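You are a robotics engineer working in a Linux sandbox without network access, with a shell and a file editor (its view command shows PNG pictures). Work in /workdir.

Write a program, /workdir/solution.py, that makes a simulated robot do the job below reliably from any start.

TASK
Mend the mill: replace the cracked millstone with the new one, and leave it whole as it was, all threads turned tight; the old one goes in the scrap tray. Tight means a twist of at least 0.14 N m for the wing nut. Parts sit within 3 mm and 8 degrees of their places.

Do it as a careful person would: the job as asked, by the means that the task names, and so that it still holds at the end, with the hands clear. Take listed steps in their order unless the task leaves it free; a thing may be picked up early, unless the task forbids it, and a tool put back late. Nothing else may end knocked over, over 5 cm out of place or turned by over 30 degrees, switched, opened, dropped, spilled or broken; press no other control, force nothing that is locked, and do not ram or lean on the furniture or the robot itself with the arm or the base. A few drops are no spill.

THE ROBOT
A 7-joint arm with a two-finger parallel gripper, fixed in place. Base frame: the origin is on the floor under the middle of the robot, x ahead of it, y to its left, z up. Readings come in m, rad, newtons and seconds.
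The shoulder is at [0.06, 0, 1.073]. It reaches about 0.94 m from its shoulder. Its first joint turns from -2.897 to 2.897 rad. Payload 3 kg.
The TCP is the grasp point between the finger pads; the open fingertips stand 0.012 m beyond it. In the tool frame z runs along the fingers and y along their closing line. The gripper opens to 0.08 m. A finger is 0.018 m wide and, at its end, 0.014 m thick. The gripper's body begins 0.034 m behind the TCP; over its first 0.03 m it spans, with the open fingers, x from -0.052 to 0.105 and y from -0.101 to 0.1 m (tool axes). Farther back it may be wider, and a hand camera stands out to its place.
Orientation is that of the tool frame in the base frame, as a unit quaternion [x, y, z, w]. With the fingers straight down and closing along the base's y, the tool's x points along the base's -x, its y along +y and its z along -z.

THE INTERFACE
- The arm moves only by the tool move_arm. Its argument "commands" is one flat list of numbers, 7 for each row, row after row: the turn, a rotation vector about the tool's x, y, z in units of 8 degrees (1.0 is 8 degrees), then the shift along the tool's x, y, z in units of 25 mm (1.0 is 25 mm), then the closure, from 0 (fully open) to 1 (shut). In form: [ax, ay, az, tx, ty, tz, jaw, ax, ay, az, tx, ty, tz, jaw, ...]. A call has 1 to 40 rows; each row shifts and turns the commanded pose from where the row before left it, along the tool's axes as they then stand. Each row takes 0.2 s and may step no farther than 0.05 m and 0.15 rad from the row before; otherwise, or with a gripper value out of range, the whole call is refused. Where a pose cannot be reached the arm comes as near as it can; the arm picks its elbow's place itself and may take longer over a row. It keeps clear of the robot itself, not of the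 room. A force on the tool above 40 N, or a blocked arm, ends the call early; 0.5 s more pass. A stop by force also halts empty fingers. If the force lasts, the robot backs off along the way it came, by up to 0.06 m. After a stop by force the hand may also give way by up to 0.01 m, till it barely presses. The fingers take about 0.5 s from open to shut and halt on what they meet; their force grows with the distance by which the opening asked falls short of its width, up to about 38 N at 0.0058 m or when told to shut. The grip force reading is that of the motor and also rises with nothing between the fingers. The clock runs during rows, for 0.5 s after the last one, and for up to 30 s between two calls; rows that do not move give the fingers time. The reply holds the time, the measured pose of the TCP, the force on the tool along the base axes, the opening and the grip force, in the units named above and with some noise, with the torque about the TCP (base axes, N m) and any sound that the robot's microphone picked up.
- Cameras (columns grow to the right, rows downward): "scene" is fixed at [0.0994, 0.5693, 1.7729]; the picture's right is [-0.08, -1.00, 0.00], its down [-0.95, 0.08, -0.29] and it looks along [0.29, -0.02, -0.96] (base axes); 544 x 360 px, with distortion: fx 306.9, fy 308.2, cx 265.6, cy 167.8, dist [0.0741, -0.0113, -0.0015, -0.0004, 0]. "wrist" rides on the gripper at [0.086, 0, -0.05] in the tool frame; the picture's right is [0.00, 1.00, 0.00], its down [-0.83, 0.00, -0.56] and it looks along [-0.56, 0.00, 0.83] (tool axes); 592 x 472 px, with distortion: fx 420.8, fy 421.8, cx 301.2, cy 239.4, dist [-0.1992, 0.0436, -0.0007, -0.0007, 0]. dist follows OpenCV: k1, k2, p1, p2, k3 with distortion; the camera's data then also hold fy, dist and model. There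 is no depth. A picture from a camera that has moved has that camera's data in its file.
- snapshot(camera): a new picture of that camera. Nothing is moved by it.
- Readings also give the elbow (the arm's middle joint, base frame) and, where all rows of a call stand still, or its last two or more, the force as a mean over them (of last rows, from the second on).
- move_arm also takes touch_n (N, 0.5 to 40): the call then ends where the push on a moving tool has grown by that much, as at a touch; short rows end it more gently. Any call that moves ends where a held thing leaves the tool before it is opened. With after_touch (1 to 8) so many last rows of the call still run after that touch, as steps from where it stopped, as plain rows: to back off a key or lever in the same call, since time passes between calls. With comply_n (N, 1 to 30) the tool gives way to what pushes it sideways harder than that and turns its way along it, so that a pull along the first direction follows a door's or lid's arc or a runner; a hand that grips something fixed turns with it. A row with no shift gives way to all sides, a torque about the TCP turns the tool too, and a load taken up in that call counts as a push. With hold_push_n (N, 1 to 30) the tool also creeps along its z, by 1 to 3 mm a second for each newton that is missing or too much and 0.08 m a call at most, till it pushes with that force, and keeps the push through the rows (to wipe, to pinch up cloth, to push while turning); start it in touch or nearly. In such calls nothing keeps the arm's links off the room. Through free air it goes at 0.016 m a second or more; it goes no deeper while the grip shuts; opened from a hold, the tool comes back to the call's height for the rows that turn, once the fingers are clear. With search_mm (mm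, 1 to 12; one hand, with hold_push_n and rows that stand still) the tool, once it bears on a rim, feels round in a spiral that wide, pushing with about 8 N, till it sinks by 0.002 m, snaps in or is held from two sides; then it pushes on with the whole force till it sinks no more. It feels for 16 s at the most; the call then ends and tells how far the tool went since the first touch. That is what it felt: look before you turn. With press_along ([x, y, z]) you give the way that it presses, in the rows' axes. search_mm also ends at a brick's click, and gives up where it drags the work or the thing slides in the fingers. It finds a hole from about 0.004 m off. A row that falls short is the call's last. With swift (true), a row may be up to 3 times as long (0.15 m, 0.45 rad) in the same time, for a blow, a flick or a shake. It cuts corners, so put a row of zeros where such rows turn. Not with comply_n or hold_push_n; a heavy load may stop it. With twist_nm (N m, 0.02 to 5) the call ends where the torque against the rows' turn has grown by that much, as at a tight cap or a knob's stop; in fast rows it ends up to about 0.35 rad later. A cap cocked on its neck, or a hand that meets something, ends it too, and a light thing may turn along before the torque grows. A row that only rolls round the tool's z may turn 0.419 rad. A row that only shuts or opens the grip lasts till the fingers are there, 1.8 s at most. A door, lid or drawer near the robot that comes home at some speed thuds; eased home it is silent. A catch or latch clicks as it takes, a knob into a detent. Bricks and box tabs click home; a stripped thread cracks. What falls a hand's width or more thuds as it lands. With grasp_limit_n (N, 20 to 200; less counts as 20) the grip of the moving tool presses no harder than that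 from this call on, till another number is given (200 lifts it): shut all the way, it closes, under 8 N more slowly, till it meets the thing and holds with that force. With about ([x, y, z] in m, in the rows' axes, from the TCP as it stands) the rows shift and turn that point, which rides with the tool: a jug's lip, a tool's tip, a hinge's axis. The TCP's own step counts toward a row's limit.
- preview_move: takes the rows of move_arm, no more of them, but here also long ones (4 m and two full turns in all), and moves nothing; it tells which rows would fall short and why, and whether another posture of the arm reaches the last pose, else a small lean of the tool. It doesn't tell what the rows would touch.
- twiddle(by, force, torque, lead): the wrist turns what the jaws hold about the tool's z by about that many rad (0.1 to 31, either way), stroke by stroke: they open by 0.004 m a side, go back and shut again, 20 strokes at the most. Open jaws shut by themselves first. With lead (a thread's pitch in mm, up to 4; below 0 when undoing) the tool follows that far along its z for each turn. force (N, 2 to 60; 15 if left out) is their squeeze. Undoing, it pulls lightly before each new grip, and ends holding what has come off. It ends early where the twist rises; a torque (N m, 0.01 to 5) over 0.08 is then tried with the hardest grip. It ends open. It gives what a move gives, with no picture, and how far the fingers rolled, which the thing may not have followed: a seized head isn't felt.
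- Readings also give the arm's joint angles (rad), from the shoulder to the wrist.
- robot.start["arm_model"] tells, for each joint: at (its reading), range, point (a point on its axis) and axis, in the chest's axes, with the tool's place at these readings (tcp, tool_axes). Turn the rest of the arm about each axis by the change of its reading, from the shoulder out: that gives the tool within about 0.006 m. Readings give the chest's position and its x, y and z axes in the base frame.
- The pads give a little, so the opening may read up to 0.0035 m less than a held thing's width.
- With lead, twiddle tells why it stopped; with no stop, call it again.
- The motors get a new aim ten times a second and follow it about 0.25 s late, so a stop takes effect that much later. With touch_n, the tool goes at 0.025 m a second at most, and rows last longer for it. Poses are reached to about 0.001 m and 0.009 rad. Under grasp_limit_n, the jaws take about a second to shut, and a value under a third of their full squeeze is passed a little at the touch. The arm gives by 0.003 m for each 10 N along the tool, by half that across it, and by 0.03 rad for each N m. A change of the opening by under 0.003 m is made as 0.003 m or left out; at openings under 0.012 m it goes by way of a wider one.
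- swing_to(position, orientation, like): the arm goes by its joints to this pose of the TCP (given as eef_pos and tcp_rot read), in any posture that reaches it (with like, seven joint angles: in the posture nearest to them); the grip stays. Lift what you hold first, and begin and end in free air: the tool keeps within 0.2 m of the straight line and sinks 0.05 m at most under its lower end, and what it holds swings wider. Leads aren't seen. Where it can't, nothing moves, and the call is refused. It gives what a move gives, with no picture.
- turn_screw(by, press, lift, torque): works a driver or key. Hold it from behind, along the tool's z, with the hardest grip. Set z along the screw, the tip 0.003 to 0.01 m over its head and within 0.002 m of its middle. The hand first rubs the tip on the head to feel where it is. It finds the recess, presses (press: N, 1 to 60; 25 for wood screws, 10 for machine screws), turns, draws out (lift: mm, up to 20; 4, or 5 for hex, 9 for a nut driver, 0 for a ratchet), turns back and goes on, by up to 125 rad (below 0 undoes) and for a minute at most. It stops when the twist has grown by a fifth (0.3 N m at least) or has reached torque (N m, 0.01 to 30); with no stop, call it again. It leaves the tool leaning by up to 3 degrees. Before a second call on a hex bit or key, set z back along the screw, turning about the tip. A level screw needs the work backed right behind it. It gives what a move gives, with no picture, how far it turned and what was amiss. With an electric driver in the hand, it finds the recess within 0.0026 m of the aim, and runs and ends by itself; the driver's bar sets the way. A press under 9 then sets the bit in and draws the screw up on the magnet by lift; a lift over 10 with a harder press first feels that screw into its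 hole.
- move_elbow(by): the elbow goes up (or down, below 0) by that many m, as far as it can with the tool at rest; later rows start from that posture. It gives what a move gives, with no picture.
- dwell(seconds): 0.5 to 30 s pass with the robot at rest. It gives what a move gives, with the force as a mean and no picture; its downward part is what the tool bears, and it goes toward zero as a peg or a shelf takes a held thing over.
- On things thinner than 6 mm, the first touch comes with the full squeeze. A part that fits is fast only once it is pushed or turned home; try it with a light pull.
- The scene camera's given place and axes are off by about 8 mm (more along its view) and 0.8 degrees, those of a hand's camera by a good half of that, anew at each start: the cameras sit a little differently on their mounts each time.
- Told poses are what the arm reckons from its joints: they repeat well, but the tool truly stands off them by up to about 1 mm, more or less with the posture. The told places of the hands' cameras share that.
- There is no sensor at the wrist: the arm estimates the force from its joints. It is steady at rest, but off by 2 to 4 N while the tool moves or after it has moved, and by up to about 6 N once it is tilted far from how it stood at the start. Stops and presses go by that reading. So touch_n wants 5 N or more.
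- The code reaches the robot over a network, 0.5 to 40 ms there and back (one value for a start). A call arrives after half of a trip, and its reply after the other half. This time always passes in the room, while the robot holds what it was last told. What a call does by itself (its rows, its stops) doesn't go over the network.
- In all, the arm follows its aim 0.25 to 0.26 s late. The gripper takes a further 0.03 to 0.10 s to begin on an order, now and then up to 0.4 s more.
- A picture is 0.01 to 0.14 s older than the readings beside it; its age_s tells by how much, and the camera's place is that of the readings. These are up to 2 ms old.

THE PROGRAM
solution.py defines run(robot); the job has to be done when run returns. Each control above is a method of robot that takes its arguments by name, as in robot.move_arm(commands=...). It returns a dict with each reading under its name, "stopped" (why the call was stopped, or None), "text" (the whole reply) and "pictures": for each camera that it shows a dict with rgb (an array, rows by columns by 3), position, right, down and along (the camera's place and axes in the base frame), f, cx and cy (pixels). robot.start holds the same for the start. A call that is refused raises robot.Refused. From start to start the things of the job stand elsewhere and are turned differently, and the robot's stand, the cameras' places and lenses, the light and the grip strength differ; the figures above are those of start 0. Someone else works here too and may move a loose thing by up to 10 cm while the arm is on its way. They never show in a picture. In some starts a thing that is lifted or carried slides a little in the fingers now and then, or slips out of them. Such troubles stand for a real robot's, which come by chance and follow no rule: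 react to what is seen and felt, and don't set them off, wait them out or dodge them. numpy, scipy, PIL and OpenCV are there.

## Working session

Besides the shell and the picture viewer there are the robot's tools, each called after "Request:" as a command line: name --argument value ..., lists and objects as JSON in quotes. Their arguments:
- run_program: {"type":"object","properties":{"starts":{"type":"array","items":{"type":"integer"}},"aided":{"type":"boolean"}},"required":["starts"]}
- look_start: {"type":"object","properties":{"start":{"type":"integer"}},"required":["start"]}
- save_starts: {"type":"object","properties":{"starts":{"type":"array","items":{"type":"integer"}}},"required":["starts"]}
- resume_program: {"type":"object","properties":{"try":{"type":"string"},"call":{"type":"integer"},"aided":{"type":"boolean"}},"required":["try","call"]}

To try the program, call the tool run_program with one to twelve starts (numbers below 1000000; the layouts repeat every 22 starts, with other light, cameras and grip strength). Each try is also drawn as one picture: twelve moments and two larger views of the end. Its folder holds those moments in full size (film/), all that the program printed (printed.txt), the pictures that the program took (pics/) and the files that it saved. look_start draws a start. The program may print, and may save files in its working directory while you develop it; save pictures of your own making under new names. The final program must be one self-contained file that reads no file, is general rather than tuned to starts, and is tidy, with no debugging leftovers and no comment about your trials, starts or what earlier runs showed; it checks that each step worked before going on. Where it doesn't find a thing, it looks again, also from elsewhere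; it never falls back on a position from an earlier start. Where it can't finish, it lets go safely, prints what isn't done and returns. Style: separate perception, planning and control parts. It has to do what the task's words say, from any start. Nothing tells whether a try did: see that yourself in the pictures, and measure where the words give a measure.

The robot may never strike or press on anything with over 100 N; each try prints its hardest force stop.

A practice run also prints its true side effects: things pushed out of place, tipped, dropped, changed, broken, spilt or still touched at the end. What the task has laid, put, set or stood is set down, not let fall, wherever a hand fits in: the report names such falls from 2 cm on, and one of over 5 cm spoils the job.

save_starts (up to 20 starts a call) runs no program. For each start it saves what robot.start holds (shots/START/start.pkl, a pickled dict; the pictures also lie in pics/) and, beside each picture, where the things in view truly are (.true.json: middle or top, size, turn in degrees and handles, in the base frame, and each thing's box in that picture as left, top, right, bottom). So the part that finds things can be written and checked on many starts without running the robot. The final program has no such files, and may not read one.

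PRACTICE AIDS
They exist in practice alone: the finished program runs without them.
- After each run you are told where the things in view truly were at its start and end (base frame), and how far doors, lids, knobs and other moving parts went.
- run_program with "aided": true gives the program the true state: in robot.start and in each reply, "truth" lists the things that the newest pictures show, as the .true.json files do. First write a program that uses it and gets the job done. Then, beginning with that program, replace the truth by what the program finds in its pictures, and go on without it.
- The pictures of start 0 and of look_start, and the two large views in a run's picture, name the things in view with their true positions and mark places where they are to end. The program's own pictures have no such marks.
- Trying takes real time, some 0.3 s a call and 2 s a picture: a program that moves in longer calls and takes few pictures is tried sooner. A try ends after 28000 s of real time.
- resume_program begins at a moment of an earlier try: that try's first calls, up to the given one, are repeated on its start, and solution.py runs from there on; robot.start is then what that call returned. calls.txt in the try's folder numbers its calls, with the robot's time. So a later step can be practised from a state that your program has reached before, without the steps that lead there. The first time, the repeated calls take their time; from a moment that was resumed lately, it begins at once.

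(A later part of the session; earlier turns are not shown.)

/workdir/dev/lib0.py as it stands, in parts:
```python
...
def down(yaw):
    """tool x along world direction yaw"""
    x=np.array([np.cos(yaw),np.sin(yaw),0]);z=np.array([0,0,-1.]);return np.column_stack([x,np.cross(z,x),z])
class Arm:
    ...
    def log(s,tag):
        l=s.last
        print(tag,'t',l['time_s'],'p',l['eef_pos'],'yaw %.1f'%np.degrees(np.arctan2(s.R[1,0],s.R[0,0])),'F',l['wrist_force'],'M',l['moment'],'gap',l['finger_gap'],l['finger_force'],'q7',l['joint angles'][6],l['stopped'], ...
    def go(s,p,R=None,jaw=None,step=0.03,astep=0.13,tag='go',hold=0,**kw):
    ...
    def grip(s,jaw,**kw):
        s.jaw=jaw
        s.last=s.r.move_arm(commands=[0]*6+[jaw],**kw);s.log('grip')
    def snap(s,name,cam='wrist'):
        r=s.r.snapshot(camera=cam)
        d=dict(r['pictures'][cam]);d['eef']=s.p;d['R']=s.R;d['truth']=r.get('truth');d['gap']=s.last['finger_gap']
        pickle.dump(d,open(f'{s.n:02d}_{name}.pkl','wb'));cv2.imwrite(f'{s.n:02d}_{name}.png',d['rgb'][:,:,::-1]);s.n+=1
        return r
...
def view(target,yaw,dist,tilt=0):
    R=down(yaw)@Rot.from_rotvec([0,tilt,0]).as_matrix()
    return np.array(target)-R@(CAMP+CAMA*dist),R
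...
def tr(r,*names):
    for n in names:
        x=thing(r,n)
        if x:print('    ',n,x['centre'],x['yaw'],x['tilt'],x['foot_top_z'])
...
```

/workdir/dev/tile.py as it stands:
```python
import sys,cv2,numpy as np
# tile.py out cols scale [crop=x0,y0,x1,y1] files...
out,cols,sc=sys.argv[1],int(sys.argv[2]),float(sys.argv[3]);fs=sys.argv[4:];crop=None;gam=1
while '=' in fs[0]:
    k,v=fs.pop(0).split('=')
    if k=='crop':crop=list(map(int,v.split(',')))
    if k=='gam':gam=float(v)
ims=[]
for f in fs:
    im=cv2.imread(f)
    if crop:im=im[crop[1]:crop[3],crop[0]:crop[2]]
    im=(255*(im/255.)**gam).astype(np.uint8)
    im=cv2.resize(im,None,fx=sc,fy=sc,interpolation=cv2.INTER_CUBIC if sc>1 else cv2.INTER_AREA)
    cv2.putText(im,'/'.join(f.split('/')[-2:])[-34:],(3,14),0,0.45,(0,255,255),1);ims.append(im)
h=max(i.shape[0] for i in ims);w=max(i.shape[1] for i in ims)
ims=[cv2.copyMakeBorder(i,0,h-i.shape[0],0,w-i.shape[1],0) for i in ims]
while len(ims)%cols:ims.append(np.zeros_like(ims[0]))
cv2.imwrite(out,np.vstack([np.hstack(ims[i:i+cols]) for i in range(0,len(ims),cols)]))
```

View /workdir/dev/a.png

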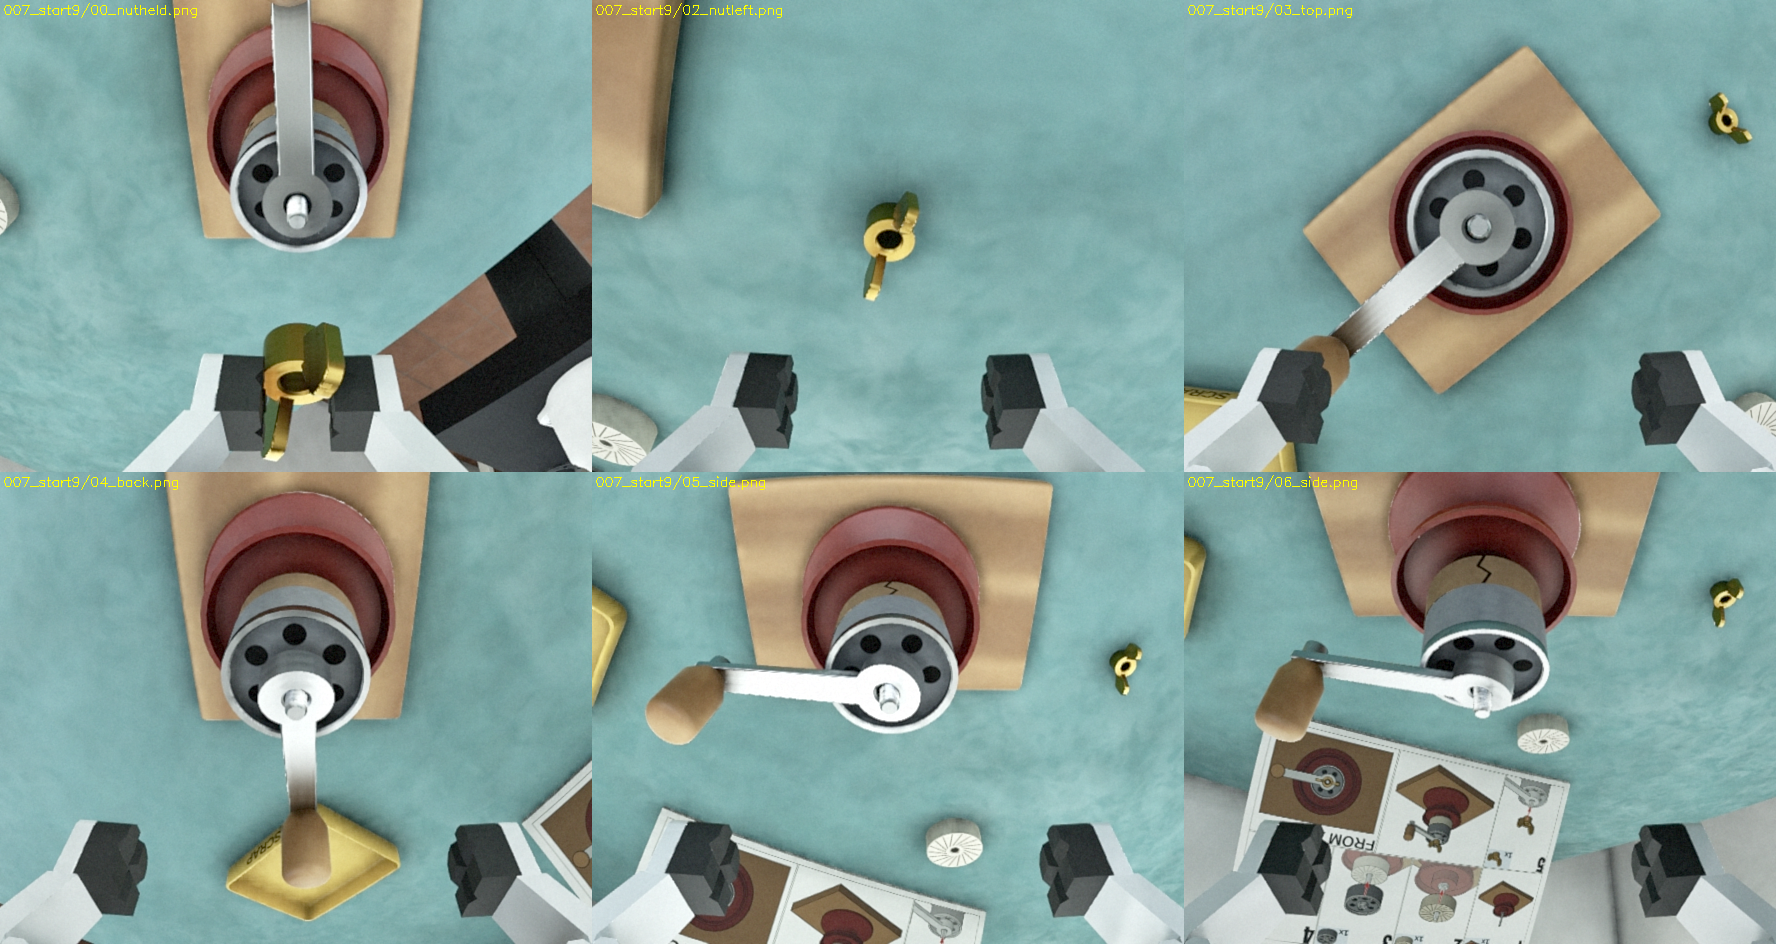

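```bash
cd /workdir; sed -i "s/l\['stopped'\],\*\[x/(l['stopped'] or '')[:40],*[x[:110] for x in [x/; s/not in KNOWN\])/not in KNOWN and not x.startswith('stopped')]])/" dev/lib0.py; grep -n KNOWN dev/lib0.py | tail -1; cat dev/lib0.py > solution.py; cat >> solution.py <<'E'
def run(robot):
    a=Arm(robot)
    m=np.array([0.577,-0.018,0.0]);cy=np.radians(-49);u=np.array([np.cos(cy),np.sin(cy),0]);yaw=cy+np.pi
    Z=np.array([0,0,1.])
    t=np.radians(12)
    Rt=down(yaw)@Rot.from_rotvec([0,t,0]).as_matrix()
    if Rt[2,0]<0:Rt=down(yaw)@Rot.from_rotvec([0,-t,0]).as_matrix()
    piv=m+u*0.013+Z*0.870
    g=piv-Rt[:,0]*0.034-Rt[:,2]*0.009
    a.go(g-Rt[:,2]*0.07,Rt,jaw=0.5)
    a.go(g,Rt,step=0.01,touch_n=6);r=a.snap('atcrank');tr(r,'mill crank')
    a.grip(1);r=a.snap('gripcrank');tr(r,'mill crank')
    R0=down(yaw);g0=piv-R0[:,0]*0.034-R0[:,2]*0.009
    a.go(g0+Z*0.001,R0,astep=0.04);r=a.snap('level');tr(r,'mill crank')
    a.go(g0+Z*0.03,R0,step=0.005);r=a.snap('lift');tr(r,'mill crank','runner stone')
    a.go(g0+Z*0.07,R0);r=a.snap('lift');tr(r,'mill crank','runner stone')
    P=np.array([0.50,-0.2,0])
    a.go(P+Z*0.95,down(np.pi));a.go(P+Z*0.78);r=a.snap('over');tr(r,'mill crank')
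    a.go(P+Z*0.75,step=0.003,touch_n=6);r=a.snap('down');tr(r,'mill crank')
    a.grip(0.5);a.go(a.cp+Z*0.08);r=a.snap('left');tr(r,'mill crank')
    a.go(P+Z*1.0,jaw=0)
    mm=m+Z*0.87
    a.go(*view(mm,np.pi,0.2));
    a.go(*view(mm,np.pi,0.15,0.55));a.snap('top')
    a.go(*view(mm,np.pi,0.2));
    a.go(m+Z*0.92,down(np.pi));a.snap('runner')
    a.go(m+Z*0.857,step=0.01,touch_n=6);a.grip(1);r=a.snap('griprunner');tr(r,'runner stone')
    a.go(m+Z*0.93,step=0.005);r=a.snap('liftrunner');tr(r,'runner stone','cracked millstone')
    P=np.array([0.58,0.22,0])
    a.go(P+Z*0.93);a.go(P+Z*0.78);a.go(P+Z*0.745,step=0.003,touch_n=6);r=a.snap('down');tr(r,'runner stone')
    a.grip(0);a.go(a.cp+Z*0.08);r=a.snap('left');tr(r,'runner stone')
    a.go(P+Z*0.95)
    a.go(m+Z*0.95);a.go(m+Z*0.91);a.snap('old')
    a.go(m+Z*0.837,step=0.01,touch_n=6);a.grip(1);r=a.snap('gripold');tr(r,'cracked millstone')
    a.go(m+Z*0.93,step=0.005);r=a.snap('liftold');tr(r,'cracked millstone')
    P=np.array([0.77,-0.24,0])
    a.go(P+Z*0.93);a.go(P+Z*0.79);a.go(P+Z*0.745,step=0.003,touch_n=6);r=a.snap('down');tr(r,'cracked millstone')
    a.grip(0);a.go(a.cp+Z*0.08);r=a.snap('left');tr(r,'cracked millstone')
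    a.go(P+Z*0.95)
    a.go(m+Z*0.95);a.go(m+Z*0.91);a.snap('foot')
    mm=m+Z*0.85
    a.go(*view(mm,np.pi,0.2));
    a.go(*view(mm,np.pi,0.16,0.55));a.snap('top')
    a.go(*view(mm,np.pi,0.2));
    a.go(*view(mm,np.pi,0.17,-0.4));a.snap('side')
    a.go(*view(mm,np.pi,0.2));
E
```

```text
19:        print(tag,'t',l['time_s'],'p',l['eef_pos'],'yaw %.1f'%np.degrees(np.arctan2(s.R[1,0],s.R[0,0])),'F',l['wrist_force'],'M',l['moment'],'gap',l['finger_gap'],l['finger_force'],'q7',l['joint angles'][6],(l['stopped'] or '')[:40],*[x[:110] for x in [x for x in l['text'].split('\n') if x.split(':')[0] not in KNOWN and not x.startswith('stopped')]])
```

Request:
resume_program --try "007_start9" --call 113 --aided true

```text
start 9: the program ran to its end; ended at 217 s after 65 calls; force stops 1, the hardest at 87 N; side effects: none; picture: runs/008_start9/film.png
truly, at the start (base frame, m): seed mill foot middle [0.577, -0.018, 0.815], turned -51.0 degrees; new millstone middle [0.742, 0.203, 0.75], turned 59.0 degrees; runner stone middle [0.577, -0.018, 0.856], turned -51.0 degrees; mill crank middle [0.604, -0.05, 0.887], turned -51.0 degrees; wing nut middle [0.577, -0.018, 0.888], turned -51.0 degrees; cracked millstone middle [0.577, -0.018, 0.832], turned -51.0 degrees; scrap tray top [0.77, -0.24, 0.744], turned -90.0 degrees
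truly, at the end (base frame, m): seed mill foot middle [0.776, -0.242, 0.84], turned -45.0 degrees; new millstone middle [0.742, 0.203, 0.75], turned 59.0 degrees; runner stone middle [0.58, 0.221, 0.754], turned -49.0 degrees; mill crank middle [0.494, -0.199, 0.764], turned 0.0 degrees; wing nut middle [0.501, 0.16, 0.752], turned 37.0 degrees; cracked millstone middle [0.776, -0.242, 0.857], turned -45.0 degrees; scrap tray middle [0.773, -0.242, 0.752], turned -90.0 degrees
, 0.914]
go err [ 1.2  0.4 -0.1] t 199.8 p [0.7712, -0.2396, 0.9299] yaw -179.9 F [-4.0, 0.0, -24.8] M [-0.05, -0.49, -0.02] gap 0.0078 28.9 q7 -0.367 
go err [ 8.6 -1.  90.6] t 201.2 p [0.7786, -0.241, 0.8806] yaw -179.8 F [-3.6, -0.4, -18.3] M [0.11, -0.39, -0.05] gap 0.0078 28.9 q7 -0.375 stopped in row 5: the force on the tool  stops so far: 1, the hardest at 87 N
go err [  8.2  -1.  135.7] t 202.4 p [0.7782, -0.241, 0.8807] yaw -179.8 F [-3.1, 0.9, -19.4] M [-0.02, -0.31, -0.02] gap 0.0078 28.9 q7 -0.375 stopped in row 3: the force on the tool  stops so far: 1, the hardest at 87 N
     cracked millstone [0.775, -0.241, 0.857] -45.0 0 [0.847, 0.867]
grip t 204.7 p [0.7773, -0.2408, 0.8804] yaw -179.8 F [-1.0, 1.2, 4.3] M [-0.18, -0.18, -0.18] gap 0.0795 0.2 q7 -0.377  mean force: [-0.97, 0.07, -1.17] stops so far: 1, the hardest at 87 N
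go err [-0.2  0.1 -3.4] t 205.9 p [0.778, -0.2409, 0.9573] yaw -179.8 F [-2.0, -0.4, -1.2] M [0.03, -0.32, 0.1] gap 0.0795 0.0 q7 -0.37  stops so far: 1, the hardest at 87 N
     cracked millstone [0.776, -0.242, 0.857] -45.0 0 [0.847, 0.867]
go err [-0.4 -0.6 -2.1] t 206.6 p [0.7696, -0.2406, 0.9479] yaw -179.8 F [0.1, 0.4, 0.8] M [0.02, -0.05, 0.25] gap 0.0795 0.0 q7 -0.375  stops so far: 1, the hardest at 87 N
go err [-0.1  0.1 -2.8] t 209.3 p [0.5769, -0.0179, 0.9472] yaw -179.8 F [-1.8, -2.0, 1.2] M [0.27, -0.27, 0.17] gap 0.0795 0.1 q7 -0.045  stops so far: 1, the hardest at 87 N
go err [ 0.2 -0.3 -3.1] t 210.2 p [0.5772, -0.0183, 0.9069] yaw -179.9 F [-2.2, -0.2, 1.0] M [0.1, -0.37, 0.09] gap 0.0795 0.0 q7 -0.049  stops so far: 1, the hardest at 87 N
go err [-0.5 -0.2 -2.4] t 211.4 p [0.5505, -0.0182, 0.9636] yaw -179.8 F [-1.4, -0.7, 0.2] M [0.02, -0.2, -0.17] gap 0.0795 0.1 q7 -0.044  stops so far: 1, the hardest at 87 N
go err [-0.   0.5 -2.6] t 212.9 p [0.6172, -0.0175, 0.9199] yaw 180.0 F [-2.6, 0.1, 0.5] M [0.17, -0.22, 0.06] gap 0.0795 0.0 q7 -0.028  stops so far: 1, the hardest at 87 N
go err [-0.2 -0.1 -3.4] t 214.4 p [0.5508, -0.0181, 0.9626] yaw -179.9 F [-1.9, -1.2, 1.3] M [-0.01, -0.26, -0.03] gap 0.0795 0.1 q7 -0.037  stops so far: 1, the hardest at 87 N
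go err [ 0.1 -0.3 -2.1] t 216.0 p [0.5332, -0.0183, 0.9282] yaw -179.9 F [0.5, 0.4, -1.4] M [0.13, -0.23, 0.11] gap 0.0795 0.1 q7 -0.148  stops so far: 1, the hardest at 87 N
go err [ 0.1  0.4 -2.6] t 217.3 p [0.5511, -0.0176, 0.9634] yaw 180.0 F [-2.9, 1.0, 0.6] M [-0.03, -0.47, -0.04] gap 0.0795 0.1 q7 -0.031  stops so far: 1, the hardest at 87 N
```

```bash
cd /workdir; R=runs/008_start9; head -48 $R/printed.txt | sed 's/mean force.*//' | cut -c1-150; ls $R/*.png; python3 dev/tile.py dev/a.png 4 0.8 gam=0.7 $R/0[0-9]*.png $R/1[0-5]*.png
```

```text
go err [ 0.2 -0.1 -0.2] t 142.0 p [0.6183, -0.0654, 0.94] yaw 130.8 F [-3.8, 1.3, 2.0] M [-0.19, -0.47, -0.15] gap 0.0398 0.1 q7 0.588 
go err [ 0.4  1.1 -1.1] t 145.3 p [0.609, -0.0532, 0.8706] yaw 131.0 F [0.2, 1.0, 2.4] M [-0.11, -0.1, 0.08] gap 0.0398 0.0 q7 0.565 
     mill crank [0.606, -0.051, 0.883] -49.0 12 [0.848, 0.918]
grip t 146.3 p [0.6088, -0.0533, 0.8704] yaw 131.2 F [-0.6, -0.5, 2.2] M [-0.07, -0.08, 0.1] gap 0.0132 28.8 q7 0.564  
     mill crank [0.606, -0.051, 0.883] -49.0 11 [0.849, 0.918]
go err [ 0.2  0.9 -1.1] t 148.1 p [0.608, -0.0526, 0.8789] yaw 131.2 F [-1.1, 2.4, -0.9] M [-0.34, -0.33, 0.04] gap 0.0132 28.8 q7 0.703 
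     mill crank [0.604, -0.048, 0.891] -49.0 1 [0.866, 0.915]
go err [ 0.2  1.  -1.1] t 149.8 p [0.608, -0.0525, 0.9079] yaw 131.2 F [0.1, -0.3, -1.5] M [0.15, -0.17, -0.11] gap 0.0132 29.1 q7 0.714 
     mill crank [0.604, -0.048, 0.919] -49.0 1 [0.894, 0.944]
     runner stone [0.577, -0.017, 0.856] -49.0 0 [0.842, 0.87]
go err [ 0.3  0.2 -0.6] t 150.8 p [0.6081, -0.0533, 0.9484] yaw 131.2 F [-1.4, 0.6, -0.7] M [-0.01, -0.36, 0.01] gap 0.0132 29.1 q7 0.724 
     mill crank [0.604, -0.049, 0.96] -49.0 1 [0.935, 0.985]
     runner stone [0.577, -0.017, 0.856] -49.0 0 [0.842, 0.87]
go err [-0.1  0.4 -1.5] t 152.7 p [0.4999, -0.1996, 0.9485] yaw 179.8 F [-0.9, -0.8, 0.5] M [0.12, -0.3, 0.02] gap 0.0132 28.9 q7 -0.428 
go err [ 0.7  0.7 -1.7] t 154.4 p [0.5007, -0.1993, 0.7783] yaw 179.8 F [0.1, -0.5, 0.1] M [0.17, -0.13, 0.16] gap 0.0132 28.9 q7 -0.579 
     mill crank [0.494, -0.2, 0.79] 0.0 1 [0.764, 0.815]
go err [0.6 0.9 2.4] t 157.4 p [0.5006, -0.1991, 0.7524] yaw 179.8 F [0.6, 0.5, 0.5] M [0.16, -0.11, 0.18] gap 0.0132 28.9 q7 -0.597 stopped in row 11
     mill crank [0.495, -0.199, 0.764] 0.0 0 [0.74, 0.788]
grip t 158.3 p [0.5006, -0.1991, 0.7523] yaw 179.8 F [0.5, 0.6, 1.0] M [0.15, -0.13, 0.17] gap 0.04 0.1 q7 -0.597  
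go err [-0.6  0.6 -0.2] t 159.5 p [0.5, -0.1985, 0.8322] yaw 179.8 F [-1.3, 1.0, -0.6] M [-0.03, -0.35, 0.09] gap 0.04 0.1 q7 -0.524 
     mill crank [0.494, -0.199, 0.764] 0.0 0 [0.74, 0.788]
go err [-1.5  0.1  0.2] t 161.2 p [0.4985, -0.1999, 1.0002] yaw 179.8 F [-1.0, 0.2, 1.1] M [0.09, 0.02, 0.03] gap 0.0799 0.0 q7 -0.403 
go err [-1.9  0.9 -0.4] t 163.1 p [0.5491, -0.0171, 0.9856] yaw -179.8 F [-2.6, -0.8, 0.6] M [0.12, -0.34, 0.05] gap 0.0799 0.1 q7 -0.038 
go err [-1.7  0.7  1.2] t 164.7 p [0.6159, -0.0173, 0.9337] yaw -179.8 F [-1.4, 0.0, 2.1] M [0.03, -0.08, -0.05] gap 0.0799 0.0 q7 -0.031 
go err [-2.5  0.5 -0.3] t 166.2 p [0.5485, -0.0175, 0.9857] yaw -179.9 F [-1.8, 0.6, -0.5] M [-0.07, -0.4, 0.15] gap 0.0799 0.0 q7 -0.035 
go err [-1.1  0.8  0. ] t 167.3 p [0.5759, -0.0172, 0.92] yaw -179.9 F [-1.9, 0.7, 2.4] M [-0.24, -0.32, 0.12] gap 0.0799 0.1 q7 -0.038 
go err [-1.9  0.3 -0.3] t 170.4 p [0.5751, -0.0177, 0.8567] yaw -179.9 F [-2.2, 1.4, 0.8] M [-0.14, -0.24, 0.0] gap 0.0799 0.1 q7 -0.044 
grip t 171.8 p [0.5752, -0.0177, 0.8568] yaw -179.9 F [-2.2, 1.3, 0.6] M [-0.14, -0.23, -0.01] gap 0.0578 28.9 q7 -0.044  
     runner stone [0.577, -0.018, 0.856] -49.0 0 [0.842, 0.87]
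go err [-1.8  0.6  0.2] t 175.4 p [0.5752, -0.0174, 0.9302] yaw -179.9 F [-2.7, -0.1, -2.1] M [0.01, -0.36, -0.09] gap 0.0578 29.0 q7 -0.037 
     runner stone [0.577, -0.018, 0.93] -49.0 0 [0.916, 0.944]
     cracked millstone [0.577, -0.018, 0.832] -50.0 0 [0.822, 0.842]
go err [-2.3  1.5  0.4] t 177.6 p [0.5777, 0.2215, 0.9304] yaw -179.9 F [-2.0, -0.3, -1.1] M [0.04, -0.39, 0.05] gap 0.0578 29.1 q7 0.44 
go err [-1.5  1.2  1.1] t 179.3 p [0.5785, 0.2212, 0.7811] yaw -179.8 F [-1.5, 0.7, -1.4] M [0.1, -0.34, -0.16] gap 0.0578 28.8 q7 0.489 
go err [-1.9  1.2  9.5] t 182.0 p [0.5781, 0.2212, 0.7545] yaw -179.8 F [-1.8, -0.5, 0.8] M [0.03, -0.24, 0.22] gap 0.0578 28.8 q7 0.496 stopped in ro
     runner stone [0.58, 0.221, 0.754] -49.0 0 [0.74, 0.768]
grip t 183.0 p [0.5782, 0.2212, 0.7545] yaw -179.8 F [-1.4, -1.0, 0.3] M [0.09, -0.23, 0.21] gap 0.0798 0.0 q7 0.496  
go err [ 0.1 -0.4  0.2] t 184.1 p [0.5782, 0.2208, 0.8347] yaw -179.8 F [-3.1, 0.8, 0.0] M [0.03, -0.35, -0.07] gap 0.0798 0.1 q7 0.469 
     runner stone [0.58, 0.221, 0.754] -49.0 0 [0.74, 0.768]
go err [-0.2 -0.8  0.2] t 185.4 p [0.5798, 0.2192, 0.9502] yaw -179.8 F [-2.9, 0.4, -0.9] M [-0.15, -0.44, 0.0] gap 0.0798 0.1 q7 0.428 
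go err [-0.4 -0.5 -0.9] t 187.6 p [0.5766, -0.0185, 0.9491] yaw -179.8 F [-3.8, 0.2, 0.8] M [0.12, -0.39, -0.04] gap 0.0798 0.0 q7 -0.044 
go err [ 0.  -0.4 -0.4] t 188.5 p [0.577, -0.0184, 0.9096] yaw -179.9 F [-2.6, -0.7, 0.8] M [0.11, -0.45, 0.11] gap 0.0798 0.1 q7 -0.042 
go err [-0.5 -0.2 18.6] t 191.6 p [0.5765, -0.0182, 0.8556] yaw -179.9 F [-2.8, 2.1, 2.8] M [-0.31, -0.36, -0.08] gap 0.0798 0.1 q7 -0.047 stopped in 
grip t 192.9 p [0.5769, -0.0179, 0.8556] yaw -179.8 F [-3.9, 4.4, 2.7] M [-0.16, -0.41, -0.13] gap 0.0078 29.1 q7 -0.049  
     cracked millstone [0.577, -0.018, 0.832] -50.0 0 [0.822, 0.842]
go err [-0.3 -0.4 -0.1] t 196.4 p [0.5767, -0.0184, 0.9299] yaw -179.9 F [-1.4, 0.2, -25.7] M [0.15, -0.35, 0.01] gap 0.0078 29.1 q7 -0.04 
     cracked millstone [0.576, -0.019, 0.904] -48.0 0 [0.894, 0.914]
go err [ 1.2  0.4 -0.1] t 199.8 p [0.7712, -0.2396, 0.9299] yaw -179.9 F [-4.0, 0.0, -24.8] M [-0.05, -0.49, -0.02] gap 0.0078 28.9 q7 -0.367 
runs/008_start9/00_atcrank.png
runs/008_start9/01_gripcrank.png
runs/008_start9/02_level.png
runs/008_start9/03_lift.png
runs/008_start9/04_lift.png
runs/008_start9/05_over.png
runs/008_start9/06_down.png
runs/008_start9/07_left.png
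runs/008_start9/08_top.png
runs/008_start9/09_runner.png
runs/008_start9/10_griprunner.png
runs/008_start9/11_liftrunner.png
runs/008_start9/12_down.png
runs/008_start9/13_left.png
runs/008_start9/14_old.png
runs/008_start9/15_gripold.png
runs/008_start9/16_liftold.png
runs/008_start9/17_down.png
runs/008_start9/18_left.png
runs/008_start9/19_foot.png
runs/008_start9/20_top.png
runs/008_start9/21_side.png
runs/008_start9/film.png
```

View /workdir/dev/a.png

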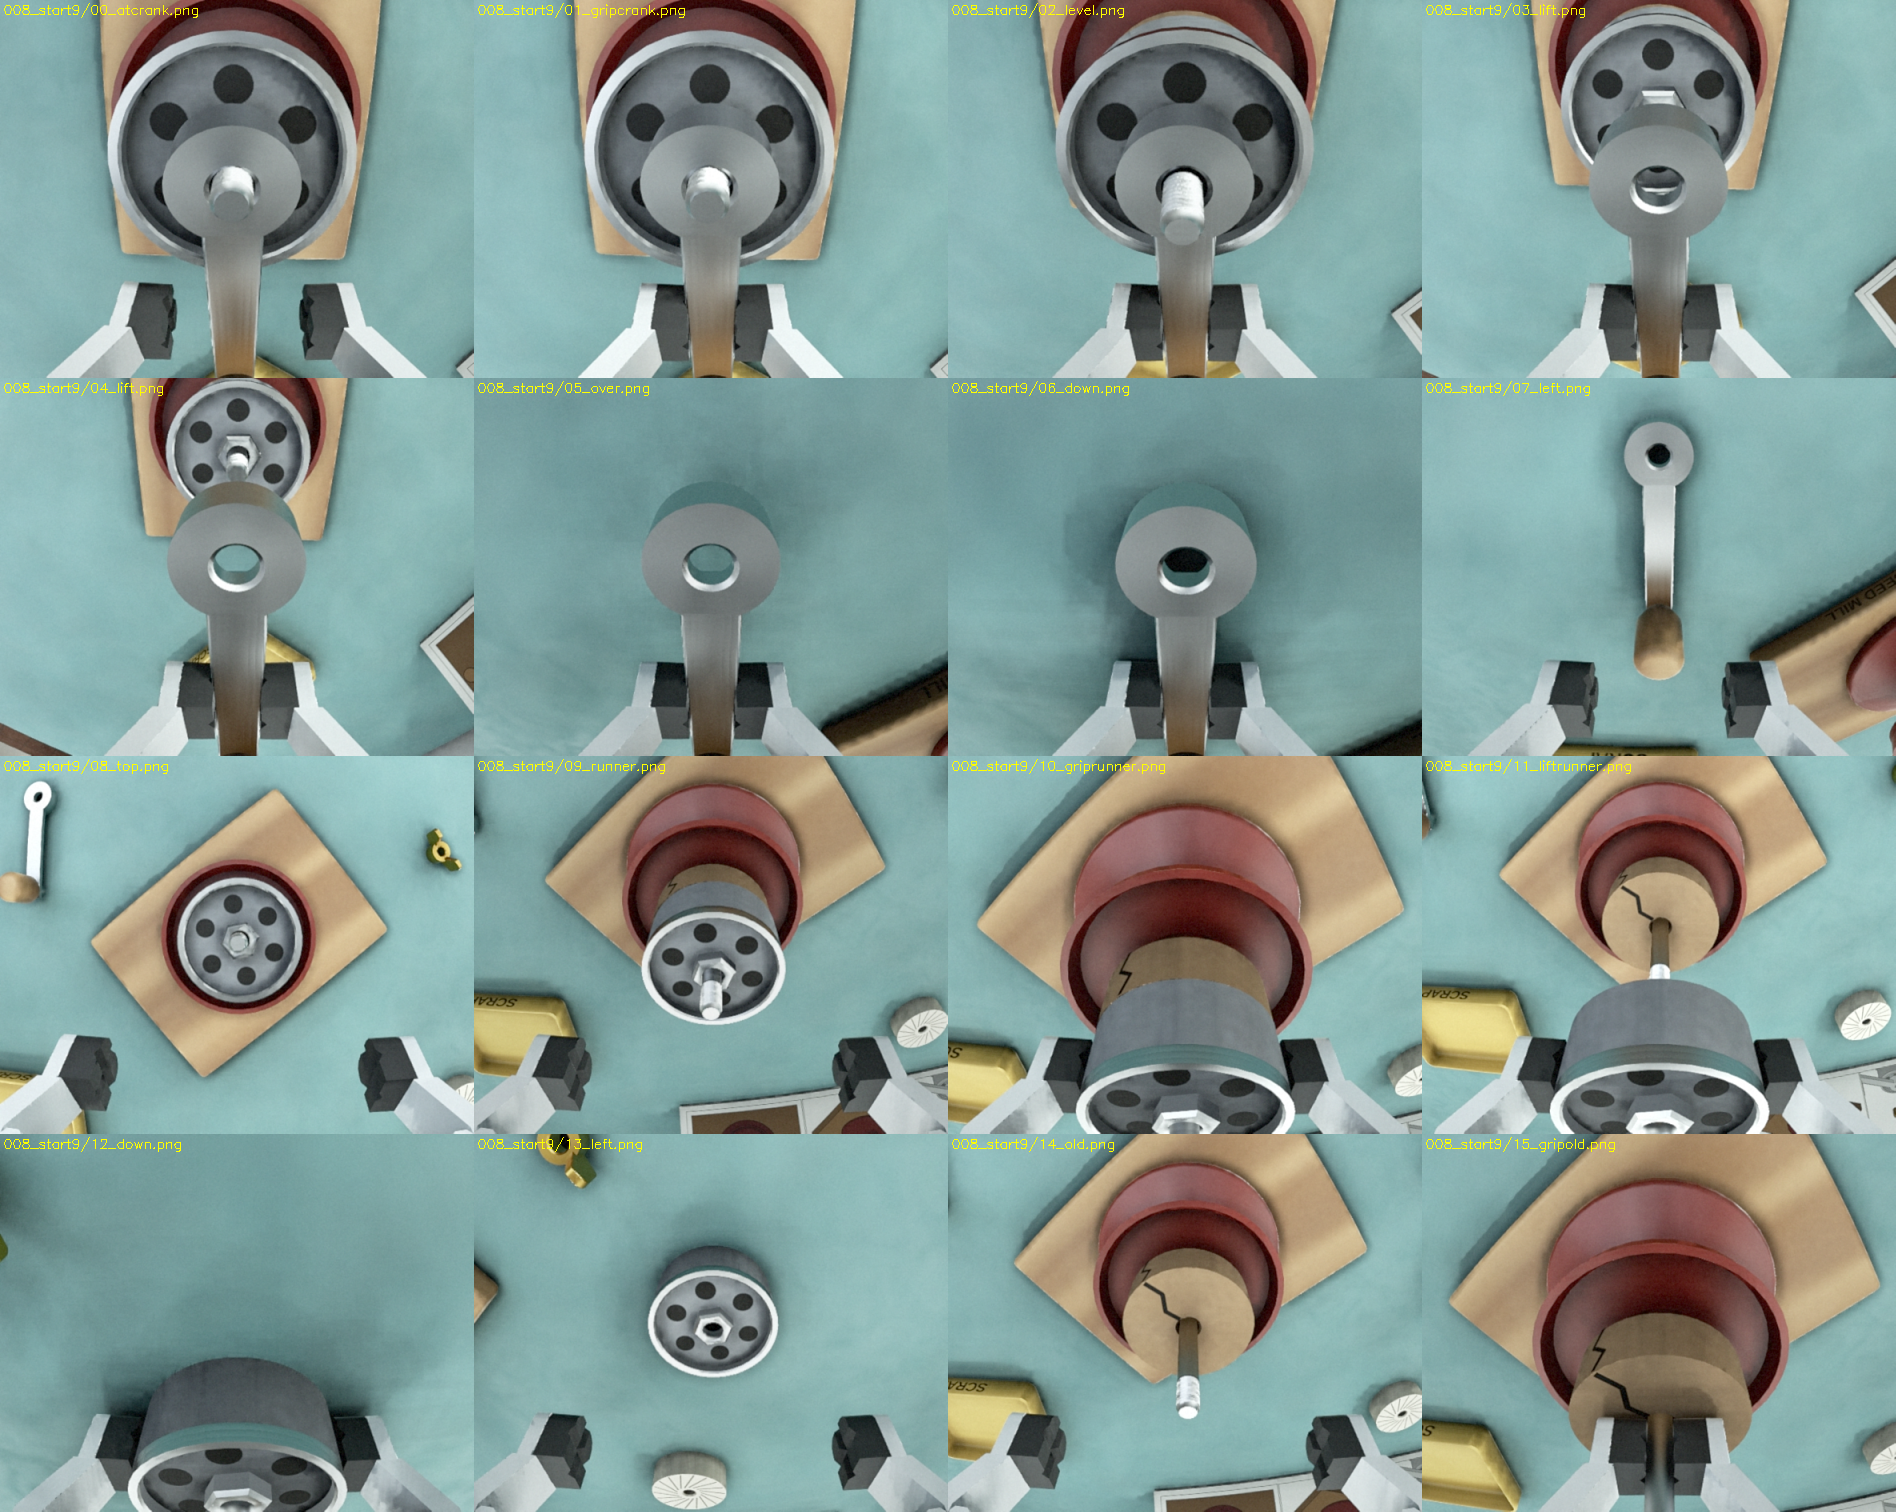

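```bash
cd /workdir; grep -n snapshot runs/008_start9/calls.txt | tail -9 | head -3; cat >> dev/lib0.py <<'E'
Z=np.array([0,0,1.])
def lean(yaw,t):
    "t>0 raises the camera side"
    return down(yaw)@Rot.from_rotvec([0,t,0]).as_matrix()
E
cat dev/lib0.py > solution.py; cat >> solution.py <<'E'
def run(robot):
    a=Arm(robot)
    m=np.array([0.577,-0.018,0.0])
    R=lean(np.radians(270),np.radians(55));print(R)
    a.go(m+Z*0.95,down(np.radians(270)));print(a.last['joint angles'])
    a.go(m+Z*0.93,R);a.snap('over');print(a.last['joint angles'])
    a.go(m+Z*0.835,step=0.01,touch_n=6);a.snap('at');print(a.last['joint angles'])
    a.grip(1);r=a.snap('gripold');tr(r,'cracked millstone');a.snap('scene','scene')
    if a.last['finger_gap']<0.05:return
    a.go(m+Z*0.85,step=0.005,touch_n=10);r=a.snap('liftold');tr(r,'cracked millstone')
    a.go(m+Z*0.91,step=0.005,touch_n=10);r=a.snap('liftold');tr(r,'cracked millstone')
    P=np.array([0.50,-0.33,0])
    a.go(P+Z*0.95);
    a.go(P+Z*0.95,lean(np.radians(270),np.radians(-35)))
    a.go(P+Z*0.84);a.go(P+Z*0.75,step=0.003,touch_n=6);r=a.snap('down');tr(r,'cracked millstone')
    a.grip(0);a.go(a.cp+Z*0.08);r=a.snap('left');tr(r,'cracked millstone')
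    a.go(P+Z*0.95,down(np.radians(250)));r=a.snap('left');tr(r,'cracked millstone')
    a.go(m+Z*0.95,down(np.pi));a.go(m+Z*0.91);a.snap('foot')
    mm=m+Z*0.85
    a.go(*view(mm,np.pi,0.2));
    a.go(*view(mm,np.pi,0.16,0.55));a.snap('top')
    a.go(*view(mm,np.pi,0.2));
    a.go(*view(mm,np.pi,0.17,-0.4));a.snap('side')
    a.go(*view(mm,np.pi,0.2));
E
```

```text
151:151 184.1 s snapshot
155:155 188.5 s snapshot
158:158 192.9 s snapshot
```

```bash
cd /workdir; python3 - <<'E'
s=open('solution.py').read()
s=s.replace("a.go(P+Z*0.95,down(np.radians(250)));r=a.snap('left');tr(r,'cracked millstone')","a.go(P+Z*0.95,down(np.radians(180)));a.go(P+Z*0.95,down(np.radians(90)));a.go(*view(P+Z*0.77,np.radians(90),0.17,-0.45));r=a.snap('under');tr(r,'cracked millstone');a.go(P+Z*0.95,down(np.radians(120)))")
open('solution.py','w').write(s)
E
```

```text
(no output)
```

Request:
resume_program --try "008_start9" --call 154 --aided true

```text
start 9: the program ran to its end; ended at 239 s after 35 calls; force stops 0; side effects: none; picture: runs/009_start9/film.png
truly, at the start (base frame, m): seed mill foot middle [0.577, -0.018, 0.815], turned -51.0 degrees; new millstone middle [0.742, 0.203, 0.75], turned 59.0 degrees; runner stone middle [0.577, -0.018, 0.856], turned -51.0 degrees; mill crank middle [0.604, -0.05, 0.887], turned -51.0 degrees; wing nut middle [0.577, -0.018, 0.888], turned -51.0 degrees; cracked millstone middle [0.577, -0.018, 0.832], turned -51.0 degrees; scrap tray top [0.77, -0.24, 0.744], turned -90.0 degrees
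truly, at the end (base frame, m): seed mill foot middle [0.577, -0.018, 0.815], turned -51.0 degrees; new millstone middle [0.742, 0.203, 0.75], turned 59.0 degrees; runner stone middle [0.58, 0.221, 0.754], turned -49.0 degrees; mill crank middle [0.494, -0.199, 0.764], turned 0.0 degrees; wing nut middle [0.501, 0.16, 0.752], turned 37.0 degrees; cracked millstone middle [0.491, -0.326, 0.768], turned 0.0 degrees; scrap tray top [0.77, -0.24, 0.744], turned -90.0 degrees; scrap tray middle [0.77, -0.24, 0.752], turned -90.0 degrees
0.13, -0.1, 0.17] gap 0.0552 27.0 q7 -0.831 
go err [ 0.6  0.4 -0.9] t 210.3 p [0.5006, -0.3296, 0.9491] yaw -90.2 F [-2.5, 1.3, -2.3] M [0.01, -0.18, -0.19] gap 0.0552 26.8 q7 -2.567 
go err [ 0.2 -0.2 -0.5] t 211.6 p [0.5002, -0.3302, 0.8395] yaw -90.0 F [-1.3, 0.1, -1.5] M [0.08, -0.14, 0.0] gap 0.0552 26.9 q7 -2.656 
go err [ 0.2  0.9 21.1] t 217.1 p [0.5002, -0.3291, 0.7711] yaw -90.3 F [-2.2, 1.8, 1.5] M [-0.19, -0.15, -0.12] gap 0.0552 26.7 q7 -2.7 stopped in row 24: the force on the tool
     cracked millstone [0.5, -0.327, 0.77] 0.0 90 [0.729, 0.811]
grip t 218.0 p [0.5002, -0.3291, 0.7711] yaw -90.1 F [-2.0, 2.1, 1.2] M [-0.24, -0.17, -0.13] gap 0.0799 0.0 q7 -2.7  mean force: [-2.06, 1.98, 1.18]
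go err [-0.3  0.3  0.5] t 219.1 p [0.4999, -0.3288, 0.8516] yaw -90.2 F [-2.3, 1.6, -0.2] M [-0.13, -0.28, -0.1] gap 0.0799 0.1 q7 -2.637 
     cracked millstone [0.491, -0.326, 0.768] 0.0 90 [0.726, 0.809]
go err [-0.5 -0.4  0.2] t 222.3 p [0.4995, -0.3304, 0.9502] yaw -179.8 F [-3.7, 1.6, 0.1] M [-0.1, -0.38, -0.03] gap 0.0799 0.1 q7 -0.712 
go err [0.3 0.5 0.5] t 225.4 p [0.5003, -0.3295, 0.9505] yaw 90.1 F [-0.5, -0.5, -0.4] M [0.04, -0.1, 0.23] gap 0.0799 0.0 q7 0.831 
go err [0.2 0.5 0.4] t 226.7 p [0.5002, -0.2816, 0.8484] yaw 90.1 F [0.3, -0.7, 1.7] M [0.05, -0.21, 0.18] gap 0.0799 0.1 q7 1.562 
     cracked millstone [0.491, -0.326, 0.768] 0.0 90 [0.726, 0.809]
go err [-0.8  0.5  0. ] t 228.5 p [0.4992, -0.3295, 0.95] yaw 120.3 F [-1.9, 0.1, -1.4] M [0.04, -0.3, 0.11] gap 0.0799 0.0 q7 0.328 
go err [-1.2  1.   1. ] t 231.2 p [0.5758, -0.017, 0.951] yaw -179.5 F [-3.6, -0.4, 2.3] M [0.21, -0.74, 0.11] gap 0.0799 0.1 q7 -0.047 
go err [-2.1  0.5  1.3] t 232.1 p [0.5749, -0.0175, 0.9113] yaw -179.7 F [-1.9, -0.9, 2.1] M [0.14, -0.27, 0.11] gap 0.0799 0.0 q7 -0.056 
go err [-2.6 -0.   0.6] t 233.4 p [0.5484, -0.018, 0.9666] yaw -179.7 F [-1.3, 0.0, 1.6] M [0.02, -0.25, 0.16] gap 0.0799 0.0 q7 -0.04 
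go err [-1.8  0.3  1.8] t 234.9 p [0.6154, -0.0177, 0.9243] yaw -179.7 F [-2.1, 0.2, 0.2] M [-0.01, -0.27, 0.17] gap 0.0799 0.0 q7 -0.052 
go err [-2.   0.4  0.4] t 236.5 p [0.549, -0.0176, 0.9664] yaw -179.8 F [-2.9, -2.2, -0.8] M [0.14, -0.51, -0.15] gap 0.0799 0.0 q7 -0.035 
go err [-1.8  0.6  1.3] t 237.8 p [0.5313, -0.0174, 0.9316] yaw -179.9 F [-2.2, -1.5, 0.3] M [-0.12, -0.46, 0.04] gap 0.0799 0.0 q7 -0.155 
go err [-1.9  0.5  1.1] t 239.2 p [0.5491, -0.0175, 0.9671] yaw -179.7 F [-0.9, -1.4, 1.5] M [0.29, -0.26, -0.13] gap 0.0799 0.0 q7 -0.042
```

```bash
cd /workdir; R=runs/009_start9; head -22 $R/printed.txt | sed 's/mean force.*//' | cut -c1-150; python3 dev/tile.py dev/a.png 4 0.8 gam=0.7 $R/0[0-9]*.png $R/1[0-5]*.png
```

```text
[[-1.05364282e-16 -1.00000000e+00 -1.50475789e-16]
 [-5.73576436e-01  1.83697020e-16 -8.19152044e-01]
 [ 8.19152044e-01  0.00000000e+00 -5.73576436e-01]]
go err [-0.7 -0.6 -0.3] t 191.6 p [0.5763, -0.0186, 0.9497] yaw -90.0 F [-3.7, 0.5, -0.3] M [0.07, -0.45, -0.08] gap 0.0798 0.1 q7 -1.604 
[-0.098, 0.077, 0.063, 2.316, -0.005, 0.747, -1.604]
go err [-0.3 -0.3 -0.2] t 193.9 p [0.5767, -0.0183, 0.9298] yaw -90.2 F [-0.4, 0.3, 1.7] M [-0.04, -0.44, 0.07] gap 0.0798 0.0 q7 -0.689 
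[0.187, 0.29, 0.054, 2.176, -1.011, 1.246, -0.689]
go err [ 0.4 -0.1 -0.2] t 198.2 p [0.5774, -0.0181, 0.8348] yaw -90.2 F [-0.6, -0.4, 1.0] M [0.05, -0.35, 0.27] gap 0.0798 0.0 q7 -0.543 
[0.194, 0.503, 0.033, 2.129, -1.077, 1.155, -0.543]
grip t 199.9 p [0.5773, -0.0181, 0.8348] yaw -90.0 F [-1.0, -0.2, 1.2] M [0.02, -0.4, 0.32] gap 0.0559 29.0 q7 -0.545  
     cracked millstone [0.577, -0.018, 0.832] -51.0 0 [0.822, 0.842]
go err [0.3 0.2 0.4] t 201.3 p [0.5773, -0.0178, 0.8504] yaw -90.1 F [-1.6, -1.1, -2.9] M [-0.2, -0.31, 0.16] gap 0.0559 28.6 q7 -0.567 
     cracked millstone [0.577, -0.018, 0.848] -51.0 0 [0.838, 0.858]
go err [ 0.1 -0.7  0. ] t 204.4 p [0.5771, -0.0187, 0.91] yaw -90.2 F [-1.3, -1.2, 0.5] M [-0.01, -0.44, 0.25] gap 0.0559 28.7 q7 -0.66 
     cracked millstone [0.577, -0.019, 0.907] -51.0 0 [0.897, 0.917]
go err [ 0.2 -0.1 -1.1] t 207.2 p [0.5002, -0.3301, 0.9489] yaw -90.0 F [-0.8, -0.8, -0.5] M [-0.13, -0.1, 0.17] gap 0.0552 27.0 q7 -0.831 
go err [ 0.6  0.4 -0.9] t 210.3 p [0.5006, -0.3296, 0.9491] yaw -90.2 F [-2.5, 1.3, -2.3] M [0.01, -0.18, -0.19] gap 0.0552 26.8 q7 -2.567 
go err [ 0.2 -0.2 -0.5] t 211.6 p [0.5002, -0.3302, 0.8395] yaw -90.0 F [-1.3, 0.1, -1.5] M [0.08, -0.14, 0.0] gap 0.0552 26.9 q7 -2.656 
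go err [ 0.2  0.9 21.1] t 217.1 p [0.5002, -0.3291, 0.7711] yaw -90.3 F [-2.2, 1.8, 1.5] M [-0.19, -0.15, -0.12] gap 0.0552 26.7 q7 -2.7 stopped in ro
     cracked millstone [0.5, -0.327, 0.77] 0.0 90 [0.729, 0.811]
grip t 218.0 p [0.5002, -0.3291, 0.7711] yaw -90.1 F [-2.0, 2.1, 1.2] M [-0.24, -0.17, -0.13] gap 0.0799 0.0 q7 -2.7  
go err [-0.3  0.3  0.5] t 219.1 p [0.4999, -0.3288, 0.8516] yaw -90.2 F [-2.3, 1.6, -0.2] M [-0.13, -0.28, -0.1] gap 0.0799 0.1 q7 -2.637 
```

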